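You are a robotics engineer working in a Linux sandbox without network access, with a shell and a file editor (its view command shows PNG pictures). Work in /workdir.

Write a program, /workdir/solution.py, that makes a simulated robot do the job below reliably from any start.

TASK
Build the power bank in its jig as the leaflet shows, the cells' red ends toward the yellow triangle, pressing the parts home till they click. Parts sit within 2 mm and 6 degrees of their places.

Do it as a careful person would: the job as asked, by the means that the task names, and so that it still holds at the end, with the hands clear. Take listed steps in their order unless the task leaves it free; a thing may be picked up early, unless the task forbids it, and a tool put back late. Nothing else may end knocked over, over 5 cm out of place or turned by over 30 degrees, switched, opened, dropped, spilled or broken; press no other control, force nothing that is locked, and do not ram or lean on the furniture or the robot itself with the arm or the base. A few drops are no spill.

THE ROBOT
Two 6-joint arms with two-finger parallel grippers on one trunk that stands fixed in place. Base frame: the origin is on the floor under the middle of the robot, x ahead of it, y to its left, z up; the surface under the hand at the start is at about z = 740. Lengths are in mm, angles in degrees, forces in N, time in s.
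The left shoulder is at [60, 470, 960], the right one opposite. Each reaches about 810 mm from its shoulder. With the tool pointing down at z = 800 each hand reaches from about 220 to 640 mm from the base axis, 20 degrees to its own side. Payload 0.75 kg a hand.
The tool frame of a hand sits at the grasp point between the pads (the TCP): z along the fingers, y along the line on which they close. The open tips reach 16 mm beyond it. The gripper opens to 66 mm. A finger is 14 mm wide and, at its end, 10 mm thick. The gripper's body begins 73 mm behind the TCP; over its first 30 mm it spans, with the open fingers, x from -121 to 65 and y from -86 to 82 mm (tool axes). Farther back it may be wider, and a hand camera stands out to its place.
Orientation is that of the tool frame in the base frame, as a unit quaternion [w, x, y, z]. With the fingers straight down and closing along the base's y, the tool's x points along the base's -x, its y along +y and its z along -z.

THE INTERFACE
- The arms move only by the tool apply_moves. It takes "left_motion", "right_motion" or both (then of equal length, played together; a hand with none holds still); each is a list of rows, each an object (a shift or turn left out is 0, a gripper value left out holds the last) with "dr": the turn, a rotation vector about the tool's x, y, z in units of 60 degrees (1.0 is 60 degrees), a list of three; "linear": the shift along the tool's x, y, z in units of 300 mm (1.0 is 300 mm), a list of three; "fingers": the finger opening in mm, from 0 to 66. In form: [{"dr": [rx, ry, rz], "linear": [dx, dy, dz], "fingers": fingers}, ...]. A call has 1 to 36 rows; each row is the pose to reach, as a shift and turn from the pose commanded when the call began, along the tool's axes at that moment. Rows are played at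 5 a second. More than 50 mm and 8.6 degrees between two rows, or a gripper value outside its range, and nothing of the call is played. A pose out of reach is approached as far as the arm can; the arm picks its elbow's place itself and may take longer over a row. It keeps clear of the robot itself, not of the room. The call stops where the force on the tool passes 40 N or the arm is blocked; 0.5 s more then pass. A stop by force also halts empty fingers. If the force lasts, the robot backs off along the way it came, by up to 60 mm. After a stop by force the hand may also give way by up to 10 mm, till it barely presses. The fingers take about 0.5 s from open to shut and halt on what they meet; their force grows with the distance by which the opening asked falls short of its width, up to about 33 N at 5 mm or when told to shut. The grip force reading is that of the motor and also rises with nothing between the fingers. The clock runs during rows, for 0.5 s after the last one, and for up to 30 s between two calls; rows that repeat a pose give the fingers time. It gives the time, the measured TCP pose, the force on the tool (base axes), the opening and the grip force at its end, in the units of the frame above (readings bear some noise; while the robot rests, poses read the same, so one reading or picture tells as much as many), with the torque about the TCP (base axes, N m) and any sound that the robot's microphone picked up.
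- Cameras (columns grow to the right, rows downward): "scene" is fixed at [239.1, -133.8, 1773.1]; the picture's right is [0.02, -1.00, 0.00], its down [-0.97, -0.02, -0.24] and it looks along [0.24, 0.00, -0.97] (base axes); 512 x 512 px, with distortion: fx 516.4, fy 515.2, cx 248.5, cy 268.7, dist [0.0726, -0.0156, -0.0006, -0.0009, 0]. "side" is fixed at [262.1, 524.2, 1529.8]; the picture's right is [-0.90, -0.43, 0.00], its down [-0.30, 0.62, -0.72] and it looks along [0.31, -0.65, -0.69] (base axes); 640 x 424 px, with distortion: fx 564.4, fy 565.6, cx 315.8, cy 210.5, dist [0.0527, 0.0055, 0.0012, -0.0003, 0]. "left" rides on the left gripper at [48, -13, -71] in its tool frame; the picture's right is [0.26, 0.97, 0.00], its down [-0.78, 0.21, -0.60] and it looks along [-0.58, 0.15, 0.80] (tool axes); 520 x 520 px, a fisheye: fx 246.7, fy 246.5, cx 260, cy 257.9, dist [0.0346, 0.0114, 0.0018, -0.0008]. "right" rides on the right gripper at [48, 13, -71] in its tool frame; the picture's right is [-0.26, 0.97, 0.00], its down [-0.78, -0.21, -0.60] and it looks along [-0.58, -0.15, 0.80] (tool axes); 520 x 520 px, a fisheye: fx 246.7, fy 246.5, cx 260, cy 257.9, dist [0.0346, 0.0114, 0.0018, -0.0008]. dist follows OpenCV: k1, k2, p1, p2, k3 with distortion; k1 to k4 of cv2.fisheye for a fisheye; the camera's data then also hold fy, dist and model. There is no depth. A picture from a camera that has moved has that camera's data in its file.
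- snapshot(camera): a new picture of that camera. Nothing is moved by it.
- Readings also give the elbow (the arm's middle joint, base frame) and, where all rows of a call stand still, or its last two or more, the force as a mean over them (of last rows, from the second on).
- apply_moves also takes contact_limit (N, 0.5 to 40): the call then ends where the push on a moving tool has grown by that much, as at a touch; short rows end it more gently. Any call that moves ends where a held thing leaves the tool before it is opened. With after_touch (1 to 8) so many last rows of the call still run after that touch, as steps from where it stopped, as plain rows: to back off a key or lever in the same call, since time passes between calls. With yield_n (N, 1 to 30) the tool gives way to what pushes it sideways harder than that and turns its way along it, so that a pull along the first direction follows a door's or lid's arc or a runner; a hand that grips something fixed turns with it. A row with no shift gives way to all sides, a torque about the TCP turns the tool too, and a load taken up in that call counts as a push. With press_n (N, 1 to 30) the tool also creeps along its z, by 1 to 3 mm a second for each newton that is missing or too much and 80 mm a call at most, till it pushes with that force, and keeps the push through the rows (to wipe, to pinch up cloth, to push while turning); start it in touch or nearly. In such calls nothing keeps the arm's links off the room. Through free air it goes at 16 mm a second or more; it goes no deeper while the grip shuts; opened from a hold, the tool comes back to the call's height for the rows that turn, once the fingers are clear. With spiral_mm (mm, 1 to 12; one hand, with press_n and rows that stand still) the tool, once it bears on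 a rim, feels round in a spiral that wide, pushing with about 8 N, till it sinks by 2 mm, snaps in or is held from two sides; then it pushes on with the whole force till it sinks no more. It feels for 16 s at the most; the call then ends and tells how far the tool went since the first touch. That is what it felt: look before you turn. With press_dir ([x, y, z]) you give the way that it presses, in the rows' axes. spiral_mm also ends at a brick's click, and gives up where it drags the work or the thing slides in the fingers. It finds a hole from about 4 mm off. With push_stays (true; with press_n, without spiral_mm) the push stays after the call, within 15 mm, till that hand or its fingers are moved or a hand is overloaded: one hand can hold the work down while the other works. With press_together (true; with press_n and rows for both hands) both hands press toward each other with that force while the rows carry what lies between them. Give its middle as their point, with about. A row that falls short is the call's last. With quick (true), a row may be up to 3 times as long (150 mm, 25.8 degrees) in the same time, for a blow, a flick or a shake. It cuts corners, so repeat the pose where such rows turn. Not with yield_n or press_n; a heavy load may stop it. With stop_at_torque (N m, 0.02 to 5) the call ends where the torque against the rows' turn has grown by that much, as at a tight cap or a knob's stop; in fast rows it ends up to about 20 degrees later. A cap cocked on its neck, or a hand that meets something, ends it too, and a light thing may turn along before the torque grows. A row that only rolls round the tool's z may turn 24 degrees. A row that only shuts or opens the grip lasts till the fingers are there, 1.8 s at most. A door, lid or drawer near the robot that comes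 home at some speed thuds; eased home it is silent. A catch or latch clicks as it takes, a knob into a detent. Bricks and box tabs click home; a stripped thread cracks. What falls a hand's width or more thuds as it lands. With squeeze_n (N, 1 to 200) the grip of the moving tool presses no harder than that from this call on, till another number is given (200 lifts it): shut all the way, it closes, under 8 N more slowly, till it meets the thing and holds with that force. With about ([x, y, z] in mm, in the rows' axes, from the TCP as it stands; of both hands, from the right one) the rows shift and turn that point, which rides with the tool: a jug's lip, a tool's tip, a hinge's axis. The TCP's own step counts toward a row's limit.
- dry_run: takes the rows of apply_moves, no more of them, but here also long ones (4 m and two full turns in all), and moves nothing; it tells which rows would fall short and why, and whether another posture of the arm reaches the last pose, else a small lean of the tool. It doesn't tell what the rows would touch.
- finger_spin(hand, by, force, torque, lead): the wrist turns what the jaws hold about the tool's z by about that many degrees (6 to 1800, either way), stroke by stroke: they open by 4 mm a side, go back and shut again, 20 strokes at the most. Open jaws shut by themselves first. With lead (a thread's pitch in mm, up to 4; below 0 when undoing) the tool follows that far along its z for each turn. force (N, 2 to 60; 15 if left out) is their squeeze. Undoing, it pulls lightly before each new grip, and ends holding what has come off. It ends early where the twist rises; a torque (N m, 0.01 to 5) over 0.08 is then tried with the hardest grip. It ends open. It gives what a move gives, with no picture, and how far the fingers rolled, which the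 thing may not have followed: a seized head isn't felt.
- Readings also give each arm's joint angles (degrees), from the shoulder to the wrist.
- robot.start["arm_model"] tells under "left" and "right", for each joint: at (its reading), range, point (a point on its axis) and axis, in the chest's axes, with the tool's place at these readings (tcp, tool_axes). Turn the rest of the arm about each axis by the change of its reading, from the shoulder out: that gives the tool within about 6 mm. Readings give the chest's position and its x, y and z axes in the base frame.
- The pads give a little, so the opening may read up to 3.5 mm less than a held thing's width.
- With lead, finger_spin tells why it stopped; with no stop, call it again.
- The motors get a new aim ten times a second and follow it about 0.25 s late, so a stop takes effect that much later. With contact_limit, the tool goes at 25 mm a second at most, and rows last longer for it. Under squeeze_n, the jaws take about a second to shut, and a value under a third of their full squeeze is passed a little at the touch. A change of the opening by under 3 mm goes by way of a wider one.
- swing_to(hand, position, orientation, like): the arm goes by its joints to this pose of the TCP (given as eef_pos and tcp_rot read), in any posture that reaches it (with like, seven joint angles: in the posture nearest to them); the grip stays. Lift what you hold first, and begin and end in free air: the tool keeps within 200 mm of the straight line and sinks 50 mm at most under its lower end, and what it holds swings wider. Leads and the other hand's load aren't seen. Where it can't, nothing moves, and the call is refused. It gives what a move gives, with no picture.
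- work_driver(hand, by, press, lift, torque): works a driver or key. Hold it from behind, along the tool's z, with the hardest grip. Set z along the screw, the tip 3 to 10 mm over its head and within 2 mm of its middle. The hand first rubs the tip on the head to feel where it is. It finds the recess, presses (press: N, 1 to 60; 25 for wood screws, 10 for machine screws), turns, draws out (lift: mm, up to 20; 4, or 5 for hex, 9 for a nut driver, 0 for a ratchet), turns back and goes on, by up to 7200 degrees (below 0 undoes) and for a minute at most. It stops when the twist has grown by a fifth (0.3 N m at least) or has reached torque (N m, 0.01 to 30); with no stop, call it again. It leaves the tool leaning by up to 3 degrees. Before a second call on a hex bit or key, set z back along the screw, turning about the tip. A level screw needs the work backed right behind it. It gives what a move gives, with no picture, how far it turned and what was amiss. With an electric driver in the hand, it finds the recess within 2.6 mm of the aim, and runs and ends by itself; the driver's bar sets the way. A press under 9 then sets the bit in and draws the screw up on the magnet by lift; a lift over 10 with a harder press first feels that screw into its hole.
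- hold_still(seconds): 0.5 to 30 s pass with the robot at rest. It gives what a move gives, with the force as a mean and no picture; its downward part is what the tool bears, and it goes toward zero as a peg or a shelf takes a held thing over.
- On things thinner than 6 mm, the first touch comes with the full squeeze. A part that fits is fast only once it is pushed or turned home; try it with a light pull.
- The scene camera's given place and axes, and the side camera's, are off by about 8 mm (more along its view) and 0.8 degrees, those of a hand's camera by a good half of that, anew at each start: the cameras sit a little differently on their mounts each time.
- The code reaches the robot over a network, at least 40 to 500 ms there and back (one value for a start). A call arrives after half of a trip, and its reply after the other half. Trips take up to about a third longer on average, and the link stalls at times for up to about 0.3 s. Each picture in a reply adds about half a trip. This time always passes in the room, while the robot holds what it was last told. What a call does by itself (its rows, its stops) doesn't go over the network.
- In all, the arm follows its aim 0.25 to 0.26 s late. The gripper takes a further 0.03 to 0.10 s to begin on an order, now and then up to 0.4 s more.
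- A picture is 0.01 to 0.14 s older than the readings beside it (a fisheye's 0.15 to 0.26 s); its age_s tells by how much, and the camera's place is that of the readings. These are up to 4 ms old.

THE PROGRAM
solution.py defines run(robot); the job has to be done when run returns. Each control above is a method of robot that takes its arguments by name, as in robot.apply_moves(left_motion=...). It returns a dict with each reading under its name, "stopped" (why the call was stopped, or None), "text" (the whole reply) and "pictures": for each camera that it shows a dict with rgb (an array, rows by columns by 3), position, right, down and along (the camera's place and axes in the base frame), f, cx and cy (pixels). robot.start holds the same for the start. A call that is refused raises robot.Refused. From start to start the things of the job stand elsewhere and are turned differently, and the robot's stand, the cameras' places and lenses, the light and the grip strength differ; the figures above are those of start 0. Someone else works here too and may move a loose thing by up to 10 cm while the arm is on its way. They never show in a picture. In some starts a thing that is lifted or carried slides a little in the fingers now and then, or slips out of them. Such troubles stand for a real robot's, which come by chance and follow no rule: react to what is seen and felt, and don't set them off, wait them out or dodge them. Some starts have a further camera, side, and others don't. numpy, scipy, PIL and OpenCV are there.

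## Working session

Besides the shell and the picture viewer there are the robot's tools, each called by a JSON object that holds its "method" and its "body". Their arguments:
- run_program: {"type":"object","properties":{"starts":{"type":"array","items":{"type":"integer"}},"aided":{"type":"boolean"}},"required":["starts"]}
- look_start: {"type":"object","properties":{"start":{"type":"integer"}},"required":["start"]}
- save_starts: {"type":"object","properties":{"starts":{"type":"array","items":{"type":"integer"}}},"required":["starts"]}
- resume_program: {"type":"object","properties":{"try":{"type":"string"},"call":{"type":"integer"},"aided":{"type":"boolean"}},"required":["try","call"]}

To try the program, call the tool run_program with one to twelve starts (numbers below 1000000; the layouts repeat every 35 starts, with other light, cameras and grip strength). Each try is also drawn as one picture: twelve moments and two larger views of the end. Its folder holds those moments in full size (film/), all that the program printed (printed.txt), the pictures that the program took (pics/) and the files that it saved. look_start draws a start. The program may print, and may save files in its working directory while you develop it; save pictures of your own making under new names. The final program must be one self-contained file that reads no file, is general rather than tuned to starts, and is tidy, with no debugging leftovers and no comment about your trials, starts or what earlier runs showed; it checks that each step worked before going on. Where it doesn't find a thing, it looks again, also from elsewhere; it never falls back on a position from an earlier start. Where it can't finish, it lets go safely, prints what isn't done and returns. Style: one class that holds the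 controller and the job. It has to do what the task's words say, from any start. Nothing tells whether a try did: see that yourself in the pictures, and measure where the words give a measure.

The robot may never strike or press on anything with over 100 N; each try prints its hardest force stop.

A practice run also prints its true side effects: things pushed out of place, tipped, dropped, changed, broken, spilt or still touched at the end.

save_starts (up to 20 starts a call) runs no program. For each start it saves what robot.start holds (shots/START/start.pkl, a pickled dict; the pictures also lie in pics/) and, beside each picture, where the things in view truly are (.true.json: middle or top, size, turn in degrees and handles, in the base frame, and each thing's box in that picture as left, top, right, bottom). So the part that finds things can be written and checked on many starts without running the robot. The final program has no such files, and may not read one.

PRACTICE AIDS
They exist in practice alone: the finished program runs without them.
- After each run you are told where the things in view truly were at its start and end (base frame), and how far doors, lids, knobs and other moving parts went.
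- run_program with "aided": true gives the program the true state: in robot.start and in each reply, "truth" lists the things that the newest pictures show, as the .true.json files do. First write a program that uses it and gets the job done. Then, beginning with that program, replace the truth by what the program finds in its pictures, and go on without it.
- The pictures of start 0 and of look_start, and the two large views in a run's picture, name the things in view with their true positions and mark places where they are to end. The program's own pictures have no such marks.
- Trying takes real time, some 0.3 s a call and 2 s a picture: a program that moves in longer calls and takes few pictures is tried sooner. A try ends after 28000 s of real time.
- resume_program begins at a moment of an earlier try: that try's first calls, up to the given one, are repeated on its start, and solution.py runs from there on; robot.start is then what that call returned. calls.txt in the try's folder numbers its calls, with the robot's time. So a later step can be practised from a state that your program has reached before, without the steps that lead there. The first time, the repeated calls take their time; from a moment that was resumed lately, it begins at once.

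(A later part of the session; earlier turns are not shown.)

```bash
cd /workdir; wc -l src/*.py; cat src/j_plan.py
```

```text
    85 src/a_head.py
    61 src/b_solids.py
    87 src/c_models.py
   257 src/d_vision.py
    76 src/e_arms.py
   208 src/f_grips.py
   202 src/g_search.py
   302 src/h_control.py
   352 src/i_sight.py
   176 src/j_plan.py
   399 src/k_job.py
   123 src/l_run.py
  2328 total
    # ---------------------------------------------------------------- planning

    def relief_around(self, part):
        """Height maps of what is around a part, with room above delicate parts and the ground as high as it lies."""
        bodies = self.scenery(part) + [body(other.model, shift(z=2.3) @ other.pose) for other in self.parts
                                       if other.done and other.kind.delicate and other is not part]
        relief, points = relief_of(bodies), apply(part.pose, skin(part.model.corners, 4))
        if points[:, 2].min() < TABLE + 12 and overlap(relief[:1], points)[0] < -1.5:
            relief = relief_of(bodies + [body(MAT, shift(*part.pose[:2, 3], points[:, 2].min()))])
        return relief

    def strain(self, arm, tools):
        """What tool poses cost for their lean; endless where the arm cannot work."""
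        layout, tools = tools.shape[:-2], tools.reshape(-1, 4, 4)
        lean = np.arccos(np.clip(-tools[:, 2, 2], -1, 1)) / DEG
        clear = ((tools[:, 2] @ HAND_ENDS.T).min(1) > TABLE + 4) & (tools[:, 0, 3] > TRUNK_FRONT + 18)
        chosen = np.flatnonzero((lean < 52) & clear)
        farther = tools[chosen]
        farther[:, :2, 3] += 7 * unit(farther[:, :2, 3] - arm.shoulder[:2])
        joints = self.solve(arm, farther)
        usable = within_reach(joints) & self.reaches(arm, shift(z=40) @ tools[chosen])
        costs = np.full(len(tools), np.inf)
        costs[chosen[usable]] = ((lean[chosen] / 12) ** 2 + np.maximum(np.abs(joints[:, 5]) - 140, 0) / 10)[usable]
        return costs.reshape(layout)

    def doubt(self, arm, tool):
        """What a tool pose costs for being like those that have been tried in this step already."""
        gaps = [np.abs(pose - tool)[:3] / (0.5, 0.5, 0.5, 12) for other, pose in self.step.tried if other is arm]
        return sum(4 / (1 + (gap ** 2).sum()) for gap in gaps)

    def hold(self, arm, grip, poses, strains, relief, rest=None):
        """The cheapest way to have a part in a grip: which of its twin poses, the opening and the height.

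        In its seat, where it will lie at rest above its pose, the part may be let go from higher up.
        """
        seating = rest is not None
        best = Record(cost=np.inf)
        for index in np.argsort(strains):
            if strains[index] >= best.cost:
                break
            tool = poses[index] @ grip.pose
            bulk, shut = hand_overlap(relief, tool), finger_overlap(relief, tool, grip.width)
            burden = strains[index] + self.doubt(arm, tool)
            for play, cost in ((10, 0), (6, 0.3), (2.5, 0.8)) if seating else ((16, 0), (9, 0.7), (4, 2.5)):
                gap = min(grip.width + play, grip.widest)
                depths = np.maximum(finger_overlap(relief, tool, gap), shut)
                if seating:
                    rise = max(depths[0] + 0.3, bulk, 0)
                    cost += burden + 0.4 * rise + 1.5 * max(rise - rest - 3.5, 0) if rise < 15 else np.inf
                else:
                    rise = 0
                    cost += burden + np.clip(depths + 0.3, 0, 1) @ (12, 3, 1) if bulk < 0 else np.inf
                    cost += np.inf if depths[0] > 1.5 else 0
                if cost < best.cost:
                    best = Record(cost=cost, arm=arm, grip=grip, pose=poses[index], gap=gap, rise=rise, seating=seating)
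        return best

    def free_spots(self, part, relief, stances):
        """Poses in which a part can be set down: on level ground between the arms, or a shell on its stand."""
        heights, model = relief[2][::4, ::4], part.model
        x, y = CORNER[:, None, None] + 4 * GRAIN * np.indices(heights.shape)
        room = sum(cv2.distanceTransform((np.abs(heights - level) < 0.3).astype(np.uint8), cv2.DIST_L2, 5)
                   for level in (TABLE, TABLE + 5)) * 4 * GRAIN
        room = np.minimum(room, x - self.tray.pose[0, 3] + TRAY.high[0])
        beyond = np.max([np.hypot(x - arm.shoulder[0], y - arm.shoulder[1]) for arm in self.arms], 0) - 575
        cost = np.where(room > 7, (np.maximum(beyond, 0) / 40) ** 2 + np.maximum(25 - room, 0) / 6, np.inf)
        foot, spots = skin(model.corners, 2.5), []
        if model is LOWER_SHELL or model is UPPER_SHELL:
            stands = [self.tray.pose @ stand_of(part.name) @ turn(z=yaw) for yaw in (0, 180)]
            spots += [pose for pose in stands if overlap(relief[:1], apply(pose, foot))[0] < 0.5]
        for index in range(14):
            cell = np.unravel_index(cost.argmin(), cost.shape)
            cost[np.hypot(x - x[cell], y - y[cell]) < (16 if index < 8 else 70)] = np.inf
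            for stance, yaw in product(stances, range(0, 360, 30)):
                pose = standing(model, shift(x[cell], y[cell]) @ turn(z=yaw) @ stance, heights[cell])
                points = apply(pose, foot)
                if height_at(relief[2], points).max() - 0.3 < heights[cell] < height_at(relief[0], points).min() + 0.3:
                    spots.append(pose)
        return spots

    def route(self, part, spots, relief):
        """The cost and the first two holds of the cheapest way to a part's seat, by way of any of some spots.

        The costs of taking the part at each place, and of leaving it there, begin as bounds
        and are worked out only where the cheapest route leads. Spots near the table's edge cost more.
        """
        sort, holder = part.kind, self.holder(part)
        choice = sort.grips + [part.grip] * bool(holder)
        ways, places = list(product(self.arms, choice)), [part.pose, self.seat_of(part)] + spots
        tilts = (0, 9, -9) if len(sort.stances) > 2 else (0,)
        twins, upright = np.vstack([sort.twins @ turn(y=tilt) for tilt in tilts]), len(sort.twins)
        tools = twins @ np.array([grip.pose for grip in choice])[:, None]
        strains = np.array([np.vstack([self.strain(arm, place @ tools) for arm in self.arms]) for place in places])
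        strains[1] *= 2
        strains[2:] += np.reshape([max(self.tray.pose[0, 3] - 85 - spot[0, 3], 0) / 25 for spot in spots], (-1, 1, 1))
        strains[..., upright:] += 6
        strains[:2, :, upright:] = np.inf
        shares = np.array([grip.cost / 2 for _, grip in ways])
        costs = np.array([strains[..., :upright].min(2), strains.min(2)]) + shares
        costs[0, 1] = costs[1, 0] = np.inf
        holds = {}
        if holder:
            way = (1 + (holder is self.right)) * len(choice) - 1
            costs[0, 0], holds[0, 0, way] = np.where(np.arange(len(ways)) == way, 0, np.inf), None
        for _ in range(1500):
            total, steps = cheapest_route(*costs)
            fresh = [step for step in steps if step not in holds]
            if not fresh:
                return Record(cost=total, holds=[holds[step] for step in steps[:2]],
                              least=costs[0, 0].min() + costs[1, 1].min() + DETOUR_COST)
            for leaving, place, way in fresh:
                count = len(twins) if leaving else upright
                hold = self.hold(*ways[way], places[place] @ twins, strains[place, way, :count], relief,
                                 sort.rest if place == 1 else None)
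                hold.place = places[place]
                holds[leaving, place, way], costs[leaving, place, way] = hold, hold.cost + shares[way]
        return Record(cost=np.inf, holds=[], least=np.inf)

    def plan(self, part):
        """The holds at both ends of a part's next move: to its seat, or to a spot from which it is seated better."""
        relief = self.relief_around(part)
        best = self.route(part, [], relief)
        if not best.cost < best.least + DETOUR_COST:
            toppled = part.pose[2, 2] < 0.7 and len(part.kind.stances) > 2
            spots = self.free_spots(part, relief, part.kind.stances if toppled else part.kind.stances[:1])
            best = min(best, self.route(part, spots, relief), key=lambda route: route.cost)
        return best.holds

    def turning_hold(self, part):
        """A hold askew across a part that cannot be taken as it lies; closing the fingers turns it."""
        model, relief, best = part.model, self.relief_around(part), Record(cost=np.inf)
        length = int(np.argmax(model.high - model.low))
        along = shift(*part.pose[:3, 3]) @ turn(z=np.arctan2(part.pose[1, length], part.pose[0, length]) / DEG)
        extent = np.ptp(apply(inverse(along) @ part.pose, model.corners), axis=0)
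        for skew, place in product((25, -25, 40, -40, 55, -55), (0, 0.25, -0.25)):
            width = extent[1] / np.cos(skew * DEG) + 14 * np.tan(abs(skew) * DEG)
            if width > 61:
                continue
            for grip in grips(width, skew, (place * extent[0], 0, 0), min(extent[2] / 3.6, 5), corner=1):
                grip.pose = inverse(part.pose) @ along @ grip.pose
                for arm in self.arms:
                    hold = self.hold(arm, grip, part.pose[None], self.strain(arm, part.pose @ grip.pose[None]), relief)
                    hold.cost += abs(skew) / 20 + 8 * abs(place)
                    best = min(best, hold, key=lambda option: option.cost)
        if np.isinf(best.cost):
            raise Mishap(f"the {part.name} lies where the hands cannot take it")
        return best

    def easiest_hold(self, part, pose, relief):
        """The cheapest way to take a part in a pose."""
        poses, best = pose @ part.kind.twins, Record(cost=np.inf)
        for arm, grip in product(self.arms, part.kind.grips):
            if grip.cost < best.cost:
                hold = self.hold(arm, grip, poses, self.strain(arm, poses @ grip.pose), relief)
                hold.cost += grip.cost
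                best = min(best, hold, key=lambda option: option.cost)
        return best

    def choose_among_equals(self, part):
        """Lets a step use that one of the loose parts of its kind which is easiest to take."""
        equals = [one for one in self.parts if one.kind is part.kind and not one.done and one.pose is not None]
        if len(equals) > 1:
            other = min(equals, key=lambda one: self.easiest_hold(one, one.pose, self.relief_around(one)).cost)
            part.pose, other.pose = other.pose, part.pose
            part.last_seen, other.last_seen = other.last_seen, part.last_seen

    def fingertip(self, ways, pose, relief):
        """Of some ways to touch a part in a pose with shut fingers, the best one and the arm for it."""
        tools = pose @ [way.pose for way in ways]
        clutter = np.array([np.clip(finger_overlap(relief, tool, 0) + 0.3, 0, 1) @ (60, 12, 2)
                            + 1000 * (hand_overlap(relief, tool) > 0) + way.cost for tool, way in zip(tools, ways)])
        costs = np.array([self.strain(arm, tools) + clutter + 2 * arm.parked + [self.doubt(arm, tool) for tool in tools]
                          + np.abs(self.solve(arm, tools)[:, 5] - arm.joints[5]) / 200 for arm in self.arms])
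        side, index = np.unravel_index(costs.argmin(), costs.shape)
        return Record(cost=costs.min(), arm=self.arms[side], pose=tools[index], touch=ways[index].touch)
```

```bash
cd /workdir; cat src/k_job.py src/l_run.py
```

```text
    # ---------------------------------------------------------------- handling

    def refit(self, part, views, sigma, search=0.0):
        """Corrects a part's pose by pictures; tells how well it matches them."""
        found = fit(views, [body(part.model, part.pose)], self.scenery(part), shift(*part.pose[:3, 3]), sigma, search,
                    (8, 5, 3, 2) if search else (5, 3, 2))
        if found.score > POOR_MATCH:
            part.pose = found.motion @ part.pose
        return found.score

    def track(self, part, views, sigma, search=0.0):
        """Makes sure that a loose part lies about where it is thought to."""
        part.last_seen = part.pose
        for view in views:
            self.aim_view(view)
        score = self.refit(part, views, sigma, search)
        leniency = min(0.05 * self.step.mishaps, 0.2)
        moved = score < POOR_MATCH - leniency
        if score < SURE_MATCH and not moved:
            found = self.locate(part, views, part.pose)
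            moved = found.score > score + 0.2 + leniency and not same_room(part.model, found.pose, part.pose)
        if moved:
            self.lose(part)
            raise Mishap(f"the {part.name} is not where it was")
        if part.model is CELL:
            part.pose = red_end_first(views, part.pose)

    def has_dropped(self, arm):
        return arm.held and arm.gap < max(arm.held.grip.width - 3.5, 0.8)

    def refit_held(self, arm, view, leant_on=False):
        """Corrects the place of a part in the fingers; tells whether it has slid far from its grip.

        A part that has been leant on may have pivoted between the pads.
        """
        part, tool = arm.held, self.hand(arm)
        if self.has_dropped(arm):
            raise Mishap(f"the {part.name} has slipped out")
        group, others, handle = [body(part.model, part.pose)], self.scenery(part), tool @ shift(*part.grip.touch)
        best = fit([view], group, others, handle, spread(0.7, 0.2, 0.5, 0.4, 1.5, 0.6), 0, (5, 3, 2))
        if leant_on:
            steps, sigma, margin = [np.eye(6)[4] * 3 / part.model.high.max()], spread(0.7, 0.2, 0.5, 0.4, 10, 0.6), 0.05
        else:
            steps, sigma, margin = np.diag(spread(4, 0, 3, 0, 10, 0))[[0, 2, 4]], spread(6, 0.4, 4, 1.5, 15, 3), 0.12
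        if leant_on or best.score < SURE_MATCH:
            trials = [fit([view], group, others, handle, sigma, 0, (7, 4, 3, 2), step * times)
                      for step, times in product(steps, (1, -1, 2, -2))]
            other = max(trials, key=lambda trial: (trial.score - 0.3) * trial.count)
            best = other if other.score > best.score + margin else best
        if best.score > POOR_MATCH:
            part.pose = best.motion @ part.pose
            part.in_hand = inverse(tool) @ part.pose
        slide = untwist(shift(*-part.grip.touch) @ part.in_hand @ part.grip.pose @ shift(*part.grip.touch))
        slid = np.linalg.norm(slide[:3]) > 3 or np.linalg.norm(slide[3:]) > 7 * DEG
        if slid:
            part.grip = Record(**dict(vars(part.grip), pose=inverse(part.in_hand)))
        return slid

    def seat_of(self, part):
        """Where a part belongs."""
        shell = self.parts[0]
        if part is shell or not shell.done:
            return self.jig.pose @ shift(z=BED) @ part.seat
        return shell.pose @ inverse(shell.seat) @ part.seat

    def refit_assembly(self, view, point):
        """Corrects the pose of the jig, as seen near a point, and that of what is built so far in it."""
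        built = [part for part in self.parts if part.done]
        for things, sigma in (([self.jig] + built, spread(1, 1, 1, 0.3, 0.3, 0.3)),
                              (built, spread(0.2, 0.2, 0.01, 0.01, 0.01, 0.1))):
            if things:
                group, others = [body(thing.model, thing.pose) for thing in things], self.scenery(*things)
                found = fit([view], group, others, shift(*point), sigma, 0, (4, 3, 2), rigid=things is not built)
                for thing in things:
                    thing.pose = found.motion @ thing.pose if found.score > POOR_MATCH else thing.pose

    def ground_error(self, arm, tool):
        """Feels with the open fingers, if there is room, how much higher than expected the ground under a pose is."""
        relief = relief_of(self.scenery())
        depths = finger_overlap(relief, tool, arm.gap)
        landed, errors = shift(z=depths[0]) @ tool, [np.inf, np.inf]
        cramped = np.ptp(depths) > 0.3 or hand_overlap(relief, landed) > 0
        if cramped or depths[0] < -16 or not self.reaches(arm, shift(z=-9) @ landed):
            return 0.0
        with suppress(Mishap):
            for depth in (-1, 1.5, 4, 6.5, 9):
                self.move(arm, shift(z=-depth) @ landed, stride=1.5, free=False)
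                errors.append(-finger_overlap(relief, self.hand(arm), arm.gap)[0])
                if errors[-1] + depth > 2.5 and errors[-2 if errors[-1] < 2 else -3] - errors[-1] < 0.8:
                    return errors[-1] + 0.2 if errors[-1] < 6 else 0.0
        return 0.0

    def close_on(self, part, hold):
        """Brings the fingers around a part and shuts them; does nothing more if the part has moved."""
        arm, grip = hold.arm, hold.grip
        twin, planned, views = inverse(part.pose) @ hold.pose, part.pose, []
        self.take_turn(arm)
        for height, gap, sigma, search in ((40, max(hold.gap, 50), spread(4, 4, 0.5, 2, 2, 5), 6),
                                           (14, hold.gap, spread(1.5, 1.5, 0.4, 1, 1, 2), 0)):
            self.travel(arm, shift(z=height) @ part.pose @ twin @ grip.pose, gap)
            views.append(self.look(arm))
            part.pose = self.grounded(part, part.pose)
            self.track(part, views, keeping_level(part.pose, sigma), search)
            twin = min(part.kind.twins @ twin, key=lambda one: np.abs((part.pose @ one - hold.pose)[:3, :3]).sum())
            moved = max(apart(part.kind, part.pose, planned)) > 7
            if moved or not self.reaches(arm, shift(z=14) @ part.pose @ twin @ grip.pose):
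                return False
        if lies_level(part.pose) and TIP - grip.touch[2] < 3:
            error = self.ground_error(arm, part.pose @ twin @ grip.pose)
            if abs(error) > 0.3:
                part.pose = self.grounded(part, part.pose, error)
                self.refit(part, views, spread(2, 2, 0.2, 0.2, 0.2, 1), 3)
        part.pose = part.pose @ twin
        self.step.tried.append((arm, part.pose @ grip.pose))
        miss = self.settle(arm, part.pose @ grip.pose, grip.touch, 0.7)
        if np.linalg.norm(miss) > 3 or miss[2] > max(TIP - grip.touch[2], 1.5):
            self.lose(part)
            raise Mishap(f"the fingers do not get around the {part.name}")
        self.set_gap(arm, 0, squeeze_n=part.kind.squeeze)
        return True

    def pick(self, part, hold):
        """Takes a part and lifts it; tells whether it is held as planned."""
        arm, grip = hold.arm, hold.grip
        if not self.close_on(part, hold):
            return False
        if abs(arm.gap - grip.width + 0.8) > 2.5 or arm.gap < 0.8:
            self.set_gap(arm, hold.gap)
            self.lose(part)
            raise Mishap(f"the fingers missed the {part.name}")
        contact = shift(*grip.touch)
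        slip = untwist(inverse(self.hand(arm) @ contact) @ part.pose @ grip.pose @ contact) * (1, 0, 1, 0, 1, 0)
        arm.held, part.grip, part.home = part, grip, part.home if self.lies_on_jig(part) else part.pose
        part.in_hand = contact @ twist(slip) @ inverse(grip.pose @ contact)
        self.move(arm, shift(z=25) @ self.hand(arm), stride=6)
        return not self.refit_held(arm, self.look(arm))

    def release(self, arm, gap):
        """Opens the fingers a little, draws them up and opens them wide."""
        if arm.held:
            arm.held.pose, arm.held = self.hand(arm) @ arm.held.in_hand, None
        self.set_gap(arm, gap)
        self.move(arm, shift(z=28) @ self.hand(arm), stride=5)
        self.set_gap(arm, 60)

    def set_down(self, part, hold):
        arm, tilted = hold.arm, abs(part.pose[2, 2] - hold.place[2, 2]) > 0.5
        self.travel(arm, shift(z=14) @ hold.pose @ inverse(part.in_hand))
        if self.refit_held(arm, self.look(arm)):
            return
        goal = hold.pose @ inverse(part.in_hand)
        self.move(arm, shift(z=5) @ goal, stride=2)
        self.move(arm, shift(z=-1.2) @ goal, stride=1, free=False)
        if self.miss(arm, goal, hold.grip.touch)[2] > 1:
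            self.move(arm, shift(z=-3) @ goal, stride=1, free=False)
        if self.miss(arm, goal, hold.grip.touch)[2] > 5:
            self.step.tried.append((arm, goal))
            raise Mishap(f"the {part.name} cannot be set down")
        self.release(arm, hold.gap)
        part.pose = shift(*(part.pose - hold.pose)[:2, 3]) @ hold.place
        if tilted:
            self.lose(part)
        else:
            self.track(part, [self.look(arm)], spread(3, 3, 0.5, 0.2, 0.2, 5), 5)

    def work_in(self, arm, goal, low):
        """Takes a held part past the rim of its seat and down to a height; goal gives the tool's pose for a height."""
        part = arm.held
        rim, foot = part.kind.rim, apply(part.in_hand, (0, 0, part.model.low[2]))
        self.move(arm, goal(rim + 11), stride=3)
        path = self.line(arm, arm.joints, self.solve(arm, goal(rim + 2.5)), 1.2)
        self.glide(arm, path + self.line(arm, path[-1], self.solve(arm, goal(rim - 2)), 0.8), free=False, holds=1)
        height = rim
        for attempt in range(4):
            self.wiggle(arm, goal(height - 2), foot, 2 * part.model.high.max(), 2 * attempt + self.step.mishaps)
            if not self.clicked and self.miss(arm, goal(height), foot)[2] < -2.2:
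                self.move(arm, goal(low - 0.8), stride=0.8, free=False)
            height = self.miss(arm, goal(0), foot)[2]
            if self.clicked or height < low + 2:
                break

    def lower_over(self, arm, goal):
        """Lowers the upper shell over the panels in one move, in circles too small to lever them out."""
        part, tries = arm.held, self.step.mishaps
        rim, foot = part.kind.rim, apply(part.in_hand, (0, 0, part.model.low[2]))
        nudge = shift(*(self.step.nudge * self.jig.pose[:3, 0]))
        self.move(arm, nudge @ goal(rim + 11), stride=3)
        approach = self.line(arm, arm.joints, self.solve(arm, nudge @ goal(rim + 2.5)), 1.2)
        path = np.array([self.solve(arm, nudge @ goal(height)) for height in np.linspace(rim + 2.3, rim - 5, 30)])
        radii = min(1.2 + 0.06 * tries, 1.7) * np.interp(np.arange(30), (0, 3, 25, 29), (0, 1, 1, 0))
        path += self.wrist_turns(arm, path[0], foot, circles(radii, 2 * part.model.high[0], 2.4 * tries))
        self.glide(arm, approach + list(path), free=False)

    def is_caught(self, arm, low):
        """Whether an end of a held part rests on its seat's rim; the upper shell's aim shifts toward its high end."""
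        part, view = arm.held, self.look(arm)
        self.refit_held(arm, view, leant_on=True)
        self.refit_assembly(view, self.seat_of(part)[:3, 3])
        if part.model is UPPER_SHELL and abs(part.pose[2, 0]) > 0.02:
            self.step.nudge = np.clip(self.step.nudge + 0.5 * np.sign(part.pose[2, 0]), -1, 1)
        return apart(part.kind, part.pose, self.seat_of(part))[1] > max(part.kind.rim - 1.5, low + 1.5)

    def turn_over(self, part):
        """Takes a part that does not click to be the other way round, if that cannot be seen."""
        alike = part.kind.alike
        if alike is not None:
            part.pose = part.last_seen = part.pose @ alike
            part.doubtful = True
        if alike is not None and self.holder(part):
            part.in_hand, part.grip = part.in_hand @ alike, in_stances([alike], [part.grip])[0]

    def insert(self, part, hold):
        """Puts a held part into its seat. One that may be the wrong way round is pushed home before it is let go."""
        arm, sort, touch, cover = hold.arm, part.kind, hold.grip.touch, part.model is UPPER_SHELL
        twin, low = inverse(self.seat_of(part)) @ hold.pose, max(hold.rise, sort.rest)
        foot = apply(self.seat_of(part), skin(part.model.corners, 2))
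        entry = sort.rim or max(overlap(relief_of(self.scenery(part))[1:2], foot)[0] + 1.5, low, sort.rest + 3)

        def goal(height):
            return shift(z=height) @ self.seat_of(part) @ twin @ inverse(part.in_hand)

        for height in (entry + 15, entry + (7 if sort.rim else 3)):
            self.travel(arm, goal(height))
            view = self.look(arm)
            if self.refit_held(arm, view):
                return
            self.refit_assembly(view, self.seat_of(part)[:3, 3])
        if not cover or self.step.mishaps > 6:
            self.step.tried.append((arm, goal(0)))
        if cover:
            self.lower_over(arm, goal)
            blocked = self.is_caught(arm, low) or self.loose > 0
        elif sort.rim:
            self.work_in(arm, goal, low)
            blocked = not self.clicked and self.is_caught(arm, low)
        else:
            self.settle(arm, goal(entry), touch, 0.45)
            if not self.clicked:
                self.move(arm, goal(low - 0.8), stride=0.8, free=False)
            blocked = self.miss(arm, goal(low), touch)[2] > 3.5
        uncertain = part.doubtful and sort.alike is not None and self.step.refusals < 4
        on_trial = uncertain and not blocked and hold.rise < 2.5
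        if on_trial:
            self.bear_down(arm, goal(0), touch, min(sort.force, 16))
        if (blocked or on_trial) and not self.clicked:
            self.move(arm, goal(entry + 10), stride=1.5)
            self.step.refusals += on_trial
            if on_trial and self.step.refusals % 2 == 0:
                self.turn_over(part)
            raise Mishap(f"the {part.name} does not go in")
        self.release(arm, hold.gap)
        if not self.clicked:
            view = self.look(arm)
            self.refit_assembly(view, self.seat_of(part)[:3, 3])
            part.pose = shift(z=sort.rest) @ self.seat_of(part)
            self.track(part, [view], spread(1, 1, 1.5, 1, 1, 2))

    def roll_free(self, part):
        """Rolls a cell under the fingertips, off what it lies against or nearer; tells whether there was a way."""
        relief, options = self.relief_around(part), []
        level = shift(*part.pose[:3, 3]) @ turn(z=heading(part.pose))
        for side in (1, -1):
            ways = [way for x, yaw in product((0, 10, -10, 20, -20), range(0, 180, 30))
                    for way in grips(0, yaw, (x, -5 * side, 9), 0, corner=1, pitches=(0, 20, 30, 40, 46, 51))]
            rolled = level @ shift(y=10 * side)
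            if overlap(relief[:1], apply(rolled, skin(box(-30, 30, -4, 4, -8, 0), 2)))[0] < 1:
                touch = self.fingertip(ways, level, relief)
                distance = np.linalg.norm(rolled[:2, 3] - MIDDLE)
                effort = min(self.easiest_hold(part, rolled, relief).cost, 60 + distance / 10)
                options.append((touch.cost + effort, touch, side))
        cost, touch, side = min(options, key=lambda option: option[0], default=(np.inf, None, None))
        if cost > 160:
            return False
        self.take_turn(touch.arm)
        self.travel(touch.arm, shift(z=25) @ touch.pose, 50)
        self.track(part, [self.look(touch.arm)], spread(4, 4, 0.5, 0.2, 0.2, 4), 6)
        touch.pose = shift(*(part.pose - level)[:3, 3]) @ touch.pose
        self.lose(part)
        self.reach_down(touch, -2.5)
        self.move(touch.arm, shift(*(20 * side * level[:3, 1] - 2.5 * UP)) @ touch.pose, stride=1.5, free=False)
        self.release(touch.arm, 0)
        return True

    def turn_free(self, part):
        """Turns a part by shutting the fingers askew on it, and draws it in if it lies far out."""
        hold = self.turning_hold(part)
        if self.close_on(part, hold):
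            away = part.pose[:2, 3] - hold.arm.shoulder[:2]
            draw = shift(*(-25 * unit(away)), 2)
            ground = overlap(relief_of(self.scenery(part))[2:3], apply(draw @ part.pose, skin(part.model.corners, 3)))
            if np.linalg.norm(away) > 660 and ground[0] < 0:
                self.move(hold.arm, draw @ self.hand(hold.arm), stride=2, free=False)
                part.pose = draw @ part.pose
            self.release(hold.arm, hold.gap)
            self.lose(part)

    def carry(self, part):
        """Makes the next move with a part: to its seat, to a better spot, or only so that it can be taken."""
        holds = self.plan(part)
        if not holds and self.holder(part):
            self.put_aside(self.holder(part))
        elif not holds:
            if part.model is not CELL or not self.roll_free(part):
                self.turn_free(part)
        elif self.holder(part) or self.pick(part, holds[0]):
            (self.insert if holds[1].seating else self.set_down)(part, holds[1])

    def put_aside(self, arm):
        """Lowers a held part where it was taken, or onto free ground, or else where it is, and lets it go."""
        part = arm.held
        relief = relief_of(self.scenery(part))
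        part.pose = self.hand(arm) @ part.in_hand
        spots = [part.home] * (part.home is not None) + self.free_spots(part, relief, FLAT[:1])
        for spot in spots + [part.pose]:
            pose = shift(*(spot - part.pose)[:2, 3]) @ spun(part.pose, heading(spot) - heading(part.pose))
            pose = shift(z=overlap(relief[:1], apply(pose, skin(part.model.corners, 2)))[0]) @ pose
            tool = pose @ inverse(part.in_hand)
            tool = shift(z=max(finger_overlap(relief, tool, arm.gap)[1], hand_overlap(relief, tool), 0)) @ tool
            if np.isfinite(self.strain(arm, tool)):
                self.travel(arm, shift(z=10) @ tool)
                self.move(arm, tool, stride=2, free=False)
                break
        self.release(arm, min(arm.gap + 8, 66))
        self.lose(part)

    def reach_down(self, touch, height):
        """Brings shut fingers straight down to a height over the pose of a touch."""
        self.take_turn(touch.arm)
        self.travel(touch.arm, shift(z=height + 15) @ touch.pose, 0)
        self.settle(touch.arm, shift(z=height + 5) @ touch.pose, touch.touch, 0.8)
        self.move(touch.arm, shift(z=height) @ touch.pose, stride=1, free=False)

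    def press(self, part):
        """Presses on a part that lies in its seat till it clicks; tells how high above the seat it is left.

        A delicate part is met by the fingers' edge, on a line near the middle of the charge board.
        A part that stands too high is wiggled, except for the upper shell, which would lever the panels out.
        """
        sort, seat, point = part.kind, self.seat_of(part), part.kind.press
        ways = [way for yaw in (0, 45, 90, 135) for way in grips(0, yaw, point, 0, 20 * sort.delicate, 1)]
        ways += grips(0, 90, point, 0, 0, 1, (8, 16, 24, 32)) * sort.delicate
        touch = self.fingertip(ways, seat, self.relief_around(part))
        if np.isinf(touch.cost):
            raise Mishap(f"the {part.name} cannot be pressed")
        arm, height = touch.arm, np.clip(apply(part.pose - seat, point)[2], sort.rest, 12)
        self.step.tried.append((arm, touch.pose))
        if not part.done:
            self.lose(part)
        self.reach_down(touch, height - 1)
        if height < sort.rest + 3:
            self.bear_down(arm, touch.pose, touch.touch, sort.force)
        height = self.miss(arm, touch.pose, touch.touch)[2]
        if not self.clicked and height > sort.rest + 1.5 and part.model is not UPPER_SHELL:
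            self.wiggle(arm, shift(z=height - 1) @ touch.pose, touch.touch, 60, self.step.presses)
            stuck = self.miss(arm, touch.pose, touch.touch)[2] > height - 1.5
            self.bear_down(arm, touch.pose, touch.touch, sort.force / (2 if stuck and sort.rim else 1))
            height = self.miss(arm, touch.pose, touch.touch)[2]
        self.move(arm, shift(z=28) @ touch.pose, stride=5)
        return height

    def press_home(self, part):
        """Presses a part; one that has sunk a long way is home even if no click was heard."""
        self.step.presses += 1
        if -3 < self.press(part) < part.kind.rest - 5 and not self.clicked:
            self.clicks, self.step.clicked = self.clicks + 1, True

    def lift_a_little(self, part):
        """Lifts a part by a few mm in its seat and lets it go again."""
        hold = self.easiest_hold(part, part.pose, self.relief_around(part))
        if np.isinf(hold.cost):
            raise Mishap(f"the {part.name} cannot be taken in its seat")
        arm, touch, grip = hold.arm, hold.grip.touch, inverse(part.pose) @ hold.pose @ hold.grip.pose
        self.take_turn(arm)
        self.travel(arm, shift(z=14) @ part.pose @ grip, hold.gap)
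        self.refit_assembly(self.look(arm), part.pose[:3, 3])
        self.settle(arm, part.pose @ grip, touch, 0.5)
        self.set_gap(arm, 0, squeeze_n=10)
        tool = self.hand(arm)
        for height in (2.5, 4, 5.5, 7):
            if self.miss(arm, tool, touch)[2] < 2.5:
                self.move(arm, shift(z=height) @ tool, stride=0.8, free=False)
        self.release(arm, hold.gap)

    def mend(self):
        """Makes the parts that have popped out click in again; under the upper shell, only that can be pressed."""
        step, built = self.step, {part.name: part for part in self.parts if part.done}
        for lifted, pressed in [(None, "upper shell")] if "upper shell" in built else REMEDIES:
            if self.loose > 0 and pressed in built and (lifted is None or lifted in built):
                self.step = new_step()
                try:
                    if lifted:
                        self.lift_a_little(built[lifted])
                    if not self.clicked:
                        self.press(built[pressed])
                except Mishap:
                    self.recover()
        self.step = step
        self.given_up += max(self.loose, 0)

    # ----------------------------------------------------------------- the job

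    def recover(self):
        """Draws the hands up after a mishap, without what they have lost or what has clicked home."""
        for arm in self.arms:
            if self.has_dropped(arm) or arm.held and self.clicked:
                arm.held.pose = self.hand(arm) @ arm.held.in_hand
                self.lose(arm.held)
                arm.held.doubtful, arm.held = arm.held.model is BUTTON, None
                with suppress(Mishap):
                    self.set_gap(arm, min(arm.gap + 5, 66))
            if not arm.parked:
                with suppress(Mishap):
                    self.play(arm, [joint_angles(arm.shoulder, self.above(arm, arm.command))])
                self.synchronise(arm)

    def lies_on_jig(self, part):
        return (np.abs(apply(inverse(self.jig.pose), part.pose[:3, 3])) < JIG.high + 5)[:2].all()

    def lies_in_seat(self, part):
        """Whether a part lies near enough to its seat to be pressed home, or in it if it needs no pressing."""
        near = np.less(apart(part.kind, part.pose, self.seat_of(part)), part.kind.leeway).all()
        return near and not self.holder(part)

    def needs_mending(self):
        """Whether a part has popped out, once the indicator is there to press the charge board by."""
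        return self.loose > 0 and any(part.done and part.model is INDICATOR for part in self.parts)

    def make_way(self, part):
        """Gets the part of this step out of the way of those that have popped out, and then mends them."""
        if self.holder(part):
            self.put_aside(self.holder(part))
        elif part.model is UPPER_SHELL and self.lies_on_jig(part):
            holds = self.plan(part)
            if not holds:
                raise Mishap(f"the {part.name} cannot be taken off")
            self.pick(part, holds[0])
        else:
            self.mend()

    def advance(self, part):
        """Does the next thing that a part needs; tells whether it is built in."""
        if part.pose is None:
            self.find(part)
        if self.needs_mending():
            self.make_way(part)
        elif not self.lies_in_seat(part):
            self.step.presses = 0
            self.carry(part)
        elif not part.kind.press:
            return True
        elif self.step.presses < 3:
            self.press_home(part)
        else:
            self.turn_over(part)
            self.carry(part)
            self.step.presses = 0
        return False

    def build_in(self, part):
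        """Brings a part to its seat and presses it home, whatever happens on the way."""
        self.step, checked, trouble = new_step(), 0, "it does not go home"
        self.choose_among_equals(part)
        for _ in range(40):
            try:
                if self.step.mishaps >= checked + 2 and not self.holder(part):
                    checked = self.step.mishaps
                    self.take_stock()
                if self.advance(part):
                    part.pose = self.bedded(part)
                    return
            except Mishap as mishap:
                self.step.mishaps, trouble = self.step.mishaps + 1, mishap
                self.recover()
            if self.clicked and not self.holder(part):
                part.pose = self.seat_of(part)
                return
            if self.step.searches > 4:
                break
        raise Mishap(f"the {part.name} is not built in: {trouble}")

    def bedded(self, shell):
        """The pose of the lower shell, taken to lie flat in the jig."""
        seat = self.seat_of(shell)
        return seat @ twist(untwist(inverse(seat) @ shell.pose) * (1, 1, 0, 0, 0, 1))

    def finish(self):
        """Lets go of whatever is held and takes the hands away."""
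        self.recover()
        for arm in self.arms:
            with suppress(Mishap):
                if arm.held:
                    self.put_aside(arm)
            with suppress(Mishap):
                self.park(arm)

    def persist(self, action):
        """Does something, up to three times if it goes wrong."""
        for _ in range(2):
            with suppress(Mishap):
                return action()
            self.recover()
        return action()

    def run(self):
        try:
            self.persist(self.prepare)
            self.persist(self.take_stock)
            for part in self.parts:
                self.build_in(part)
                part.done = True
                if self.needs_mending():
                    self.mend()
        except (Mishap, self.robot.Refused) as mishap:
            print(f"Stopped: {mishap}.")
        self.finish()
        missing = [part.name for part in self.parts if not part.done]
        missing += ["a part that has popped out of its catch"] * self.given_up
        print("Not built in: " + ", ".join(missing) + "." if missing else "The power bank is built.")


def run(robot):
    PowerBankBuilder(robot).run()
```

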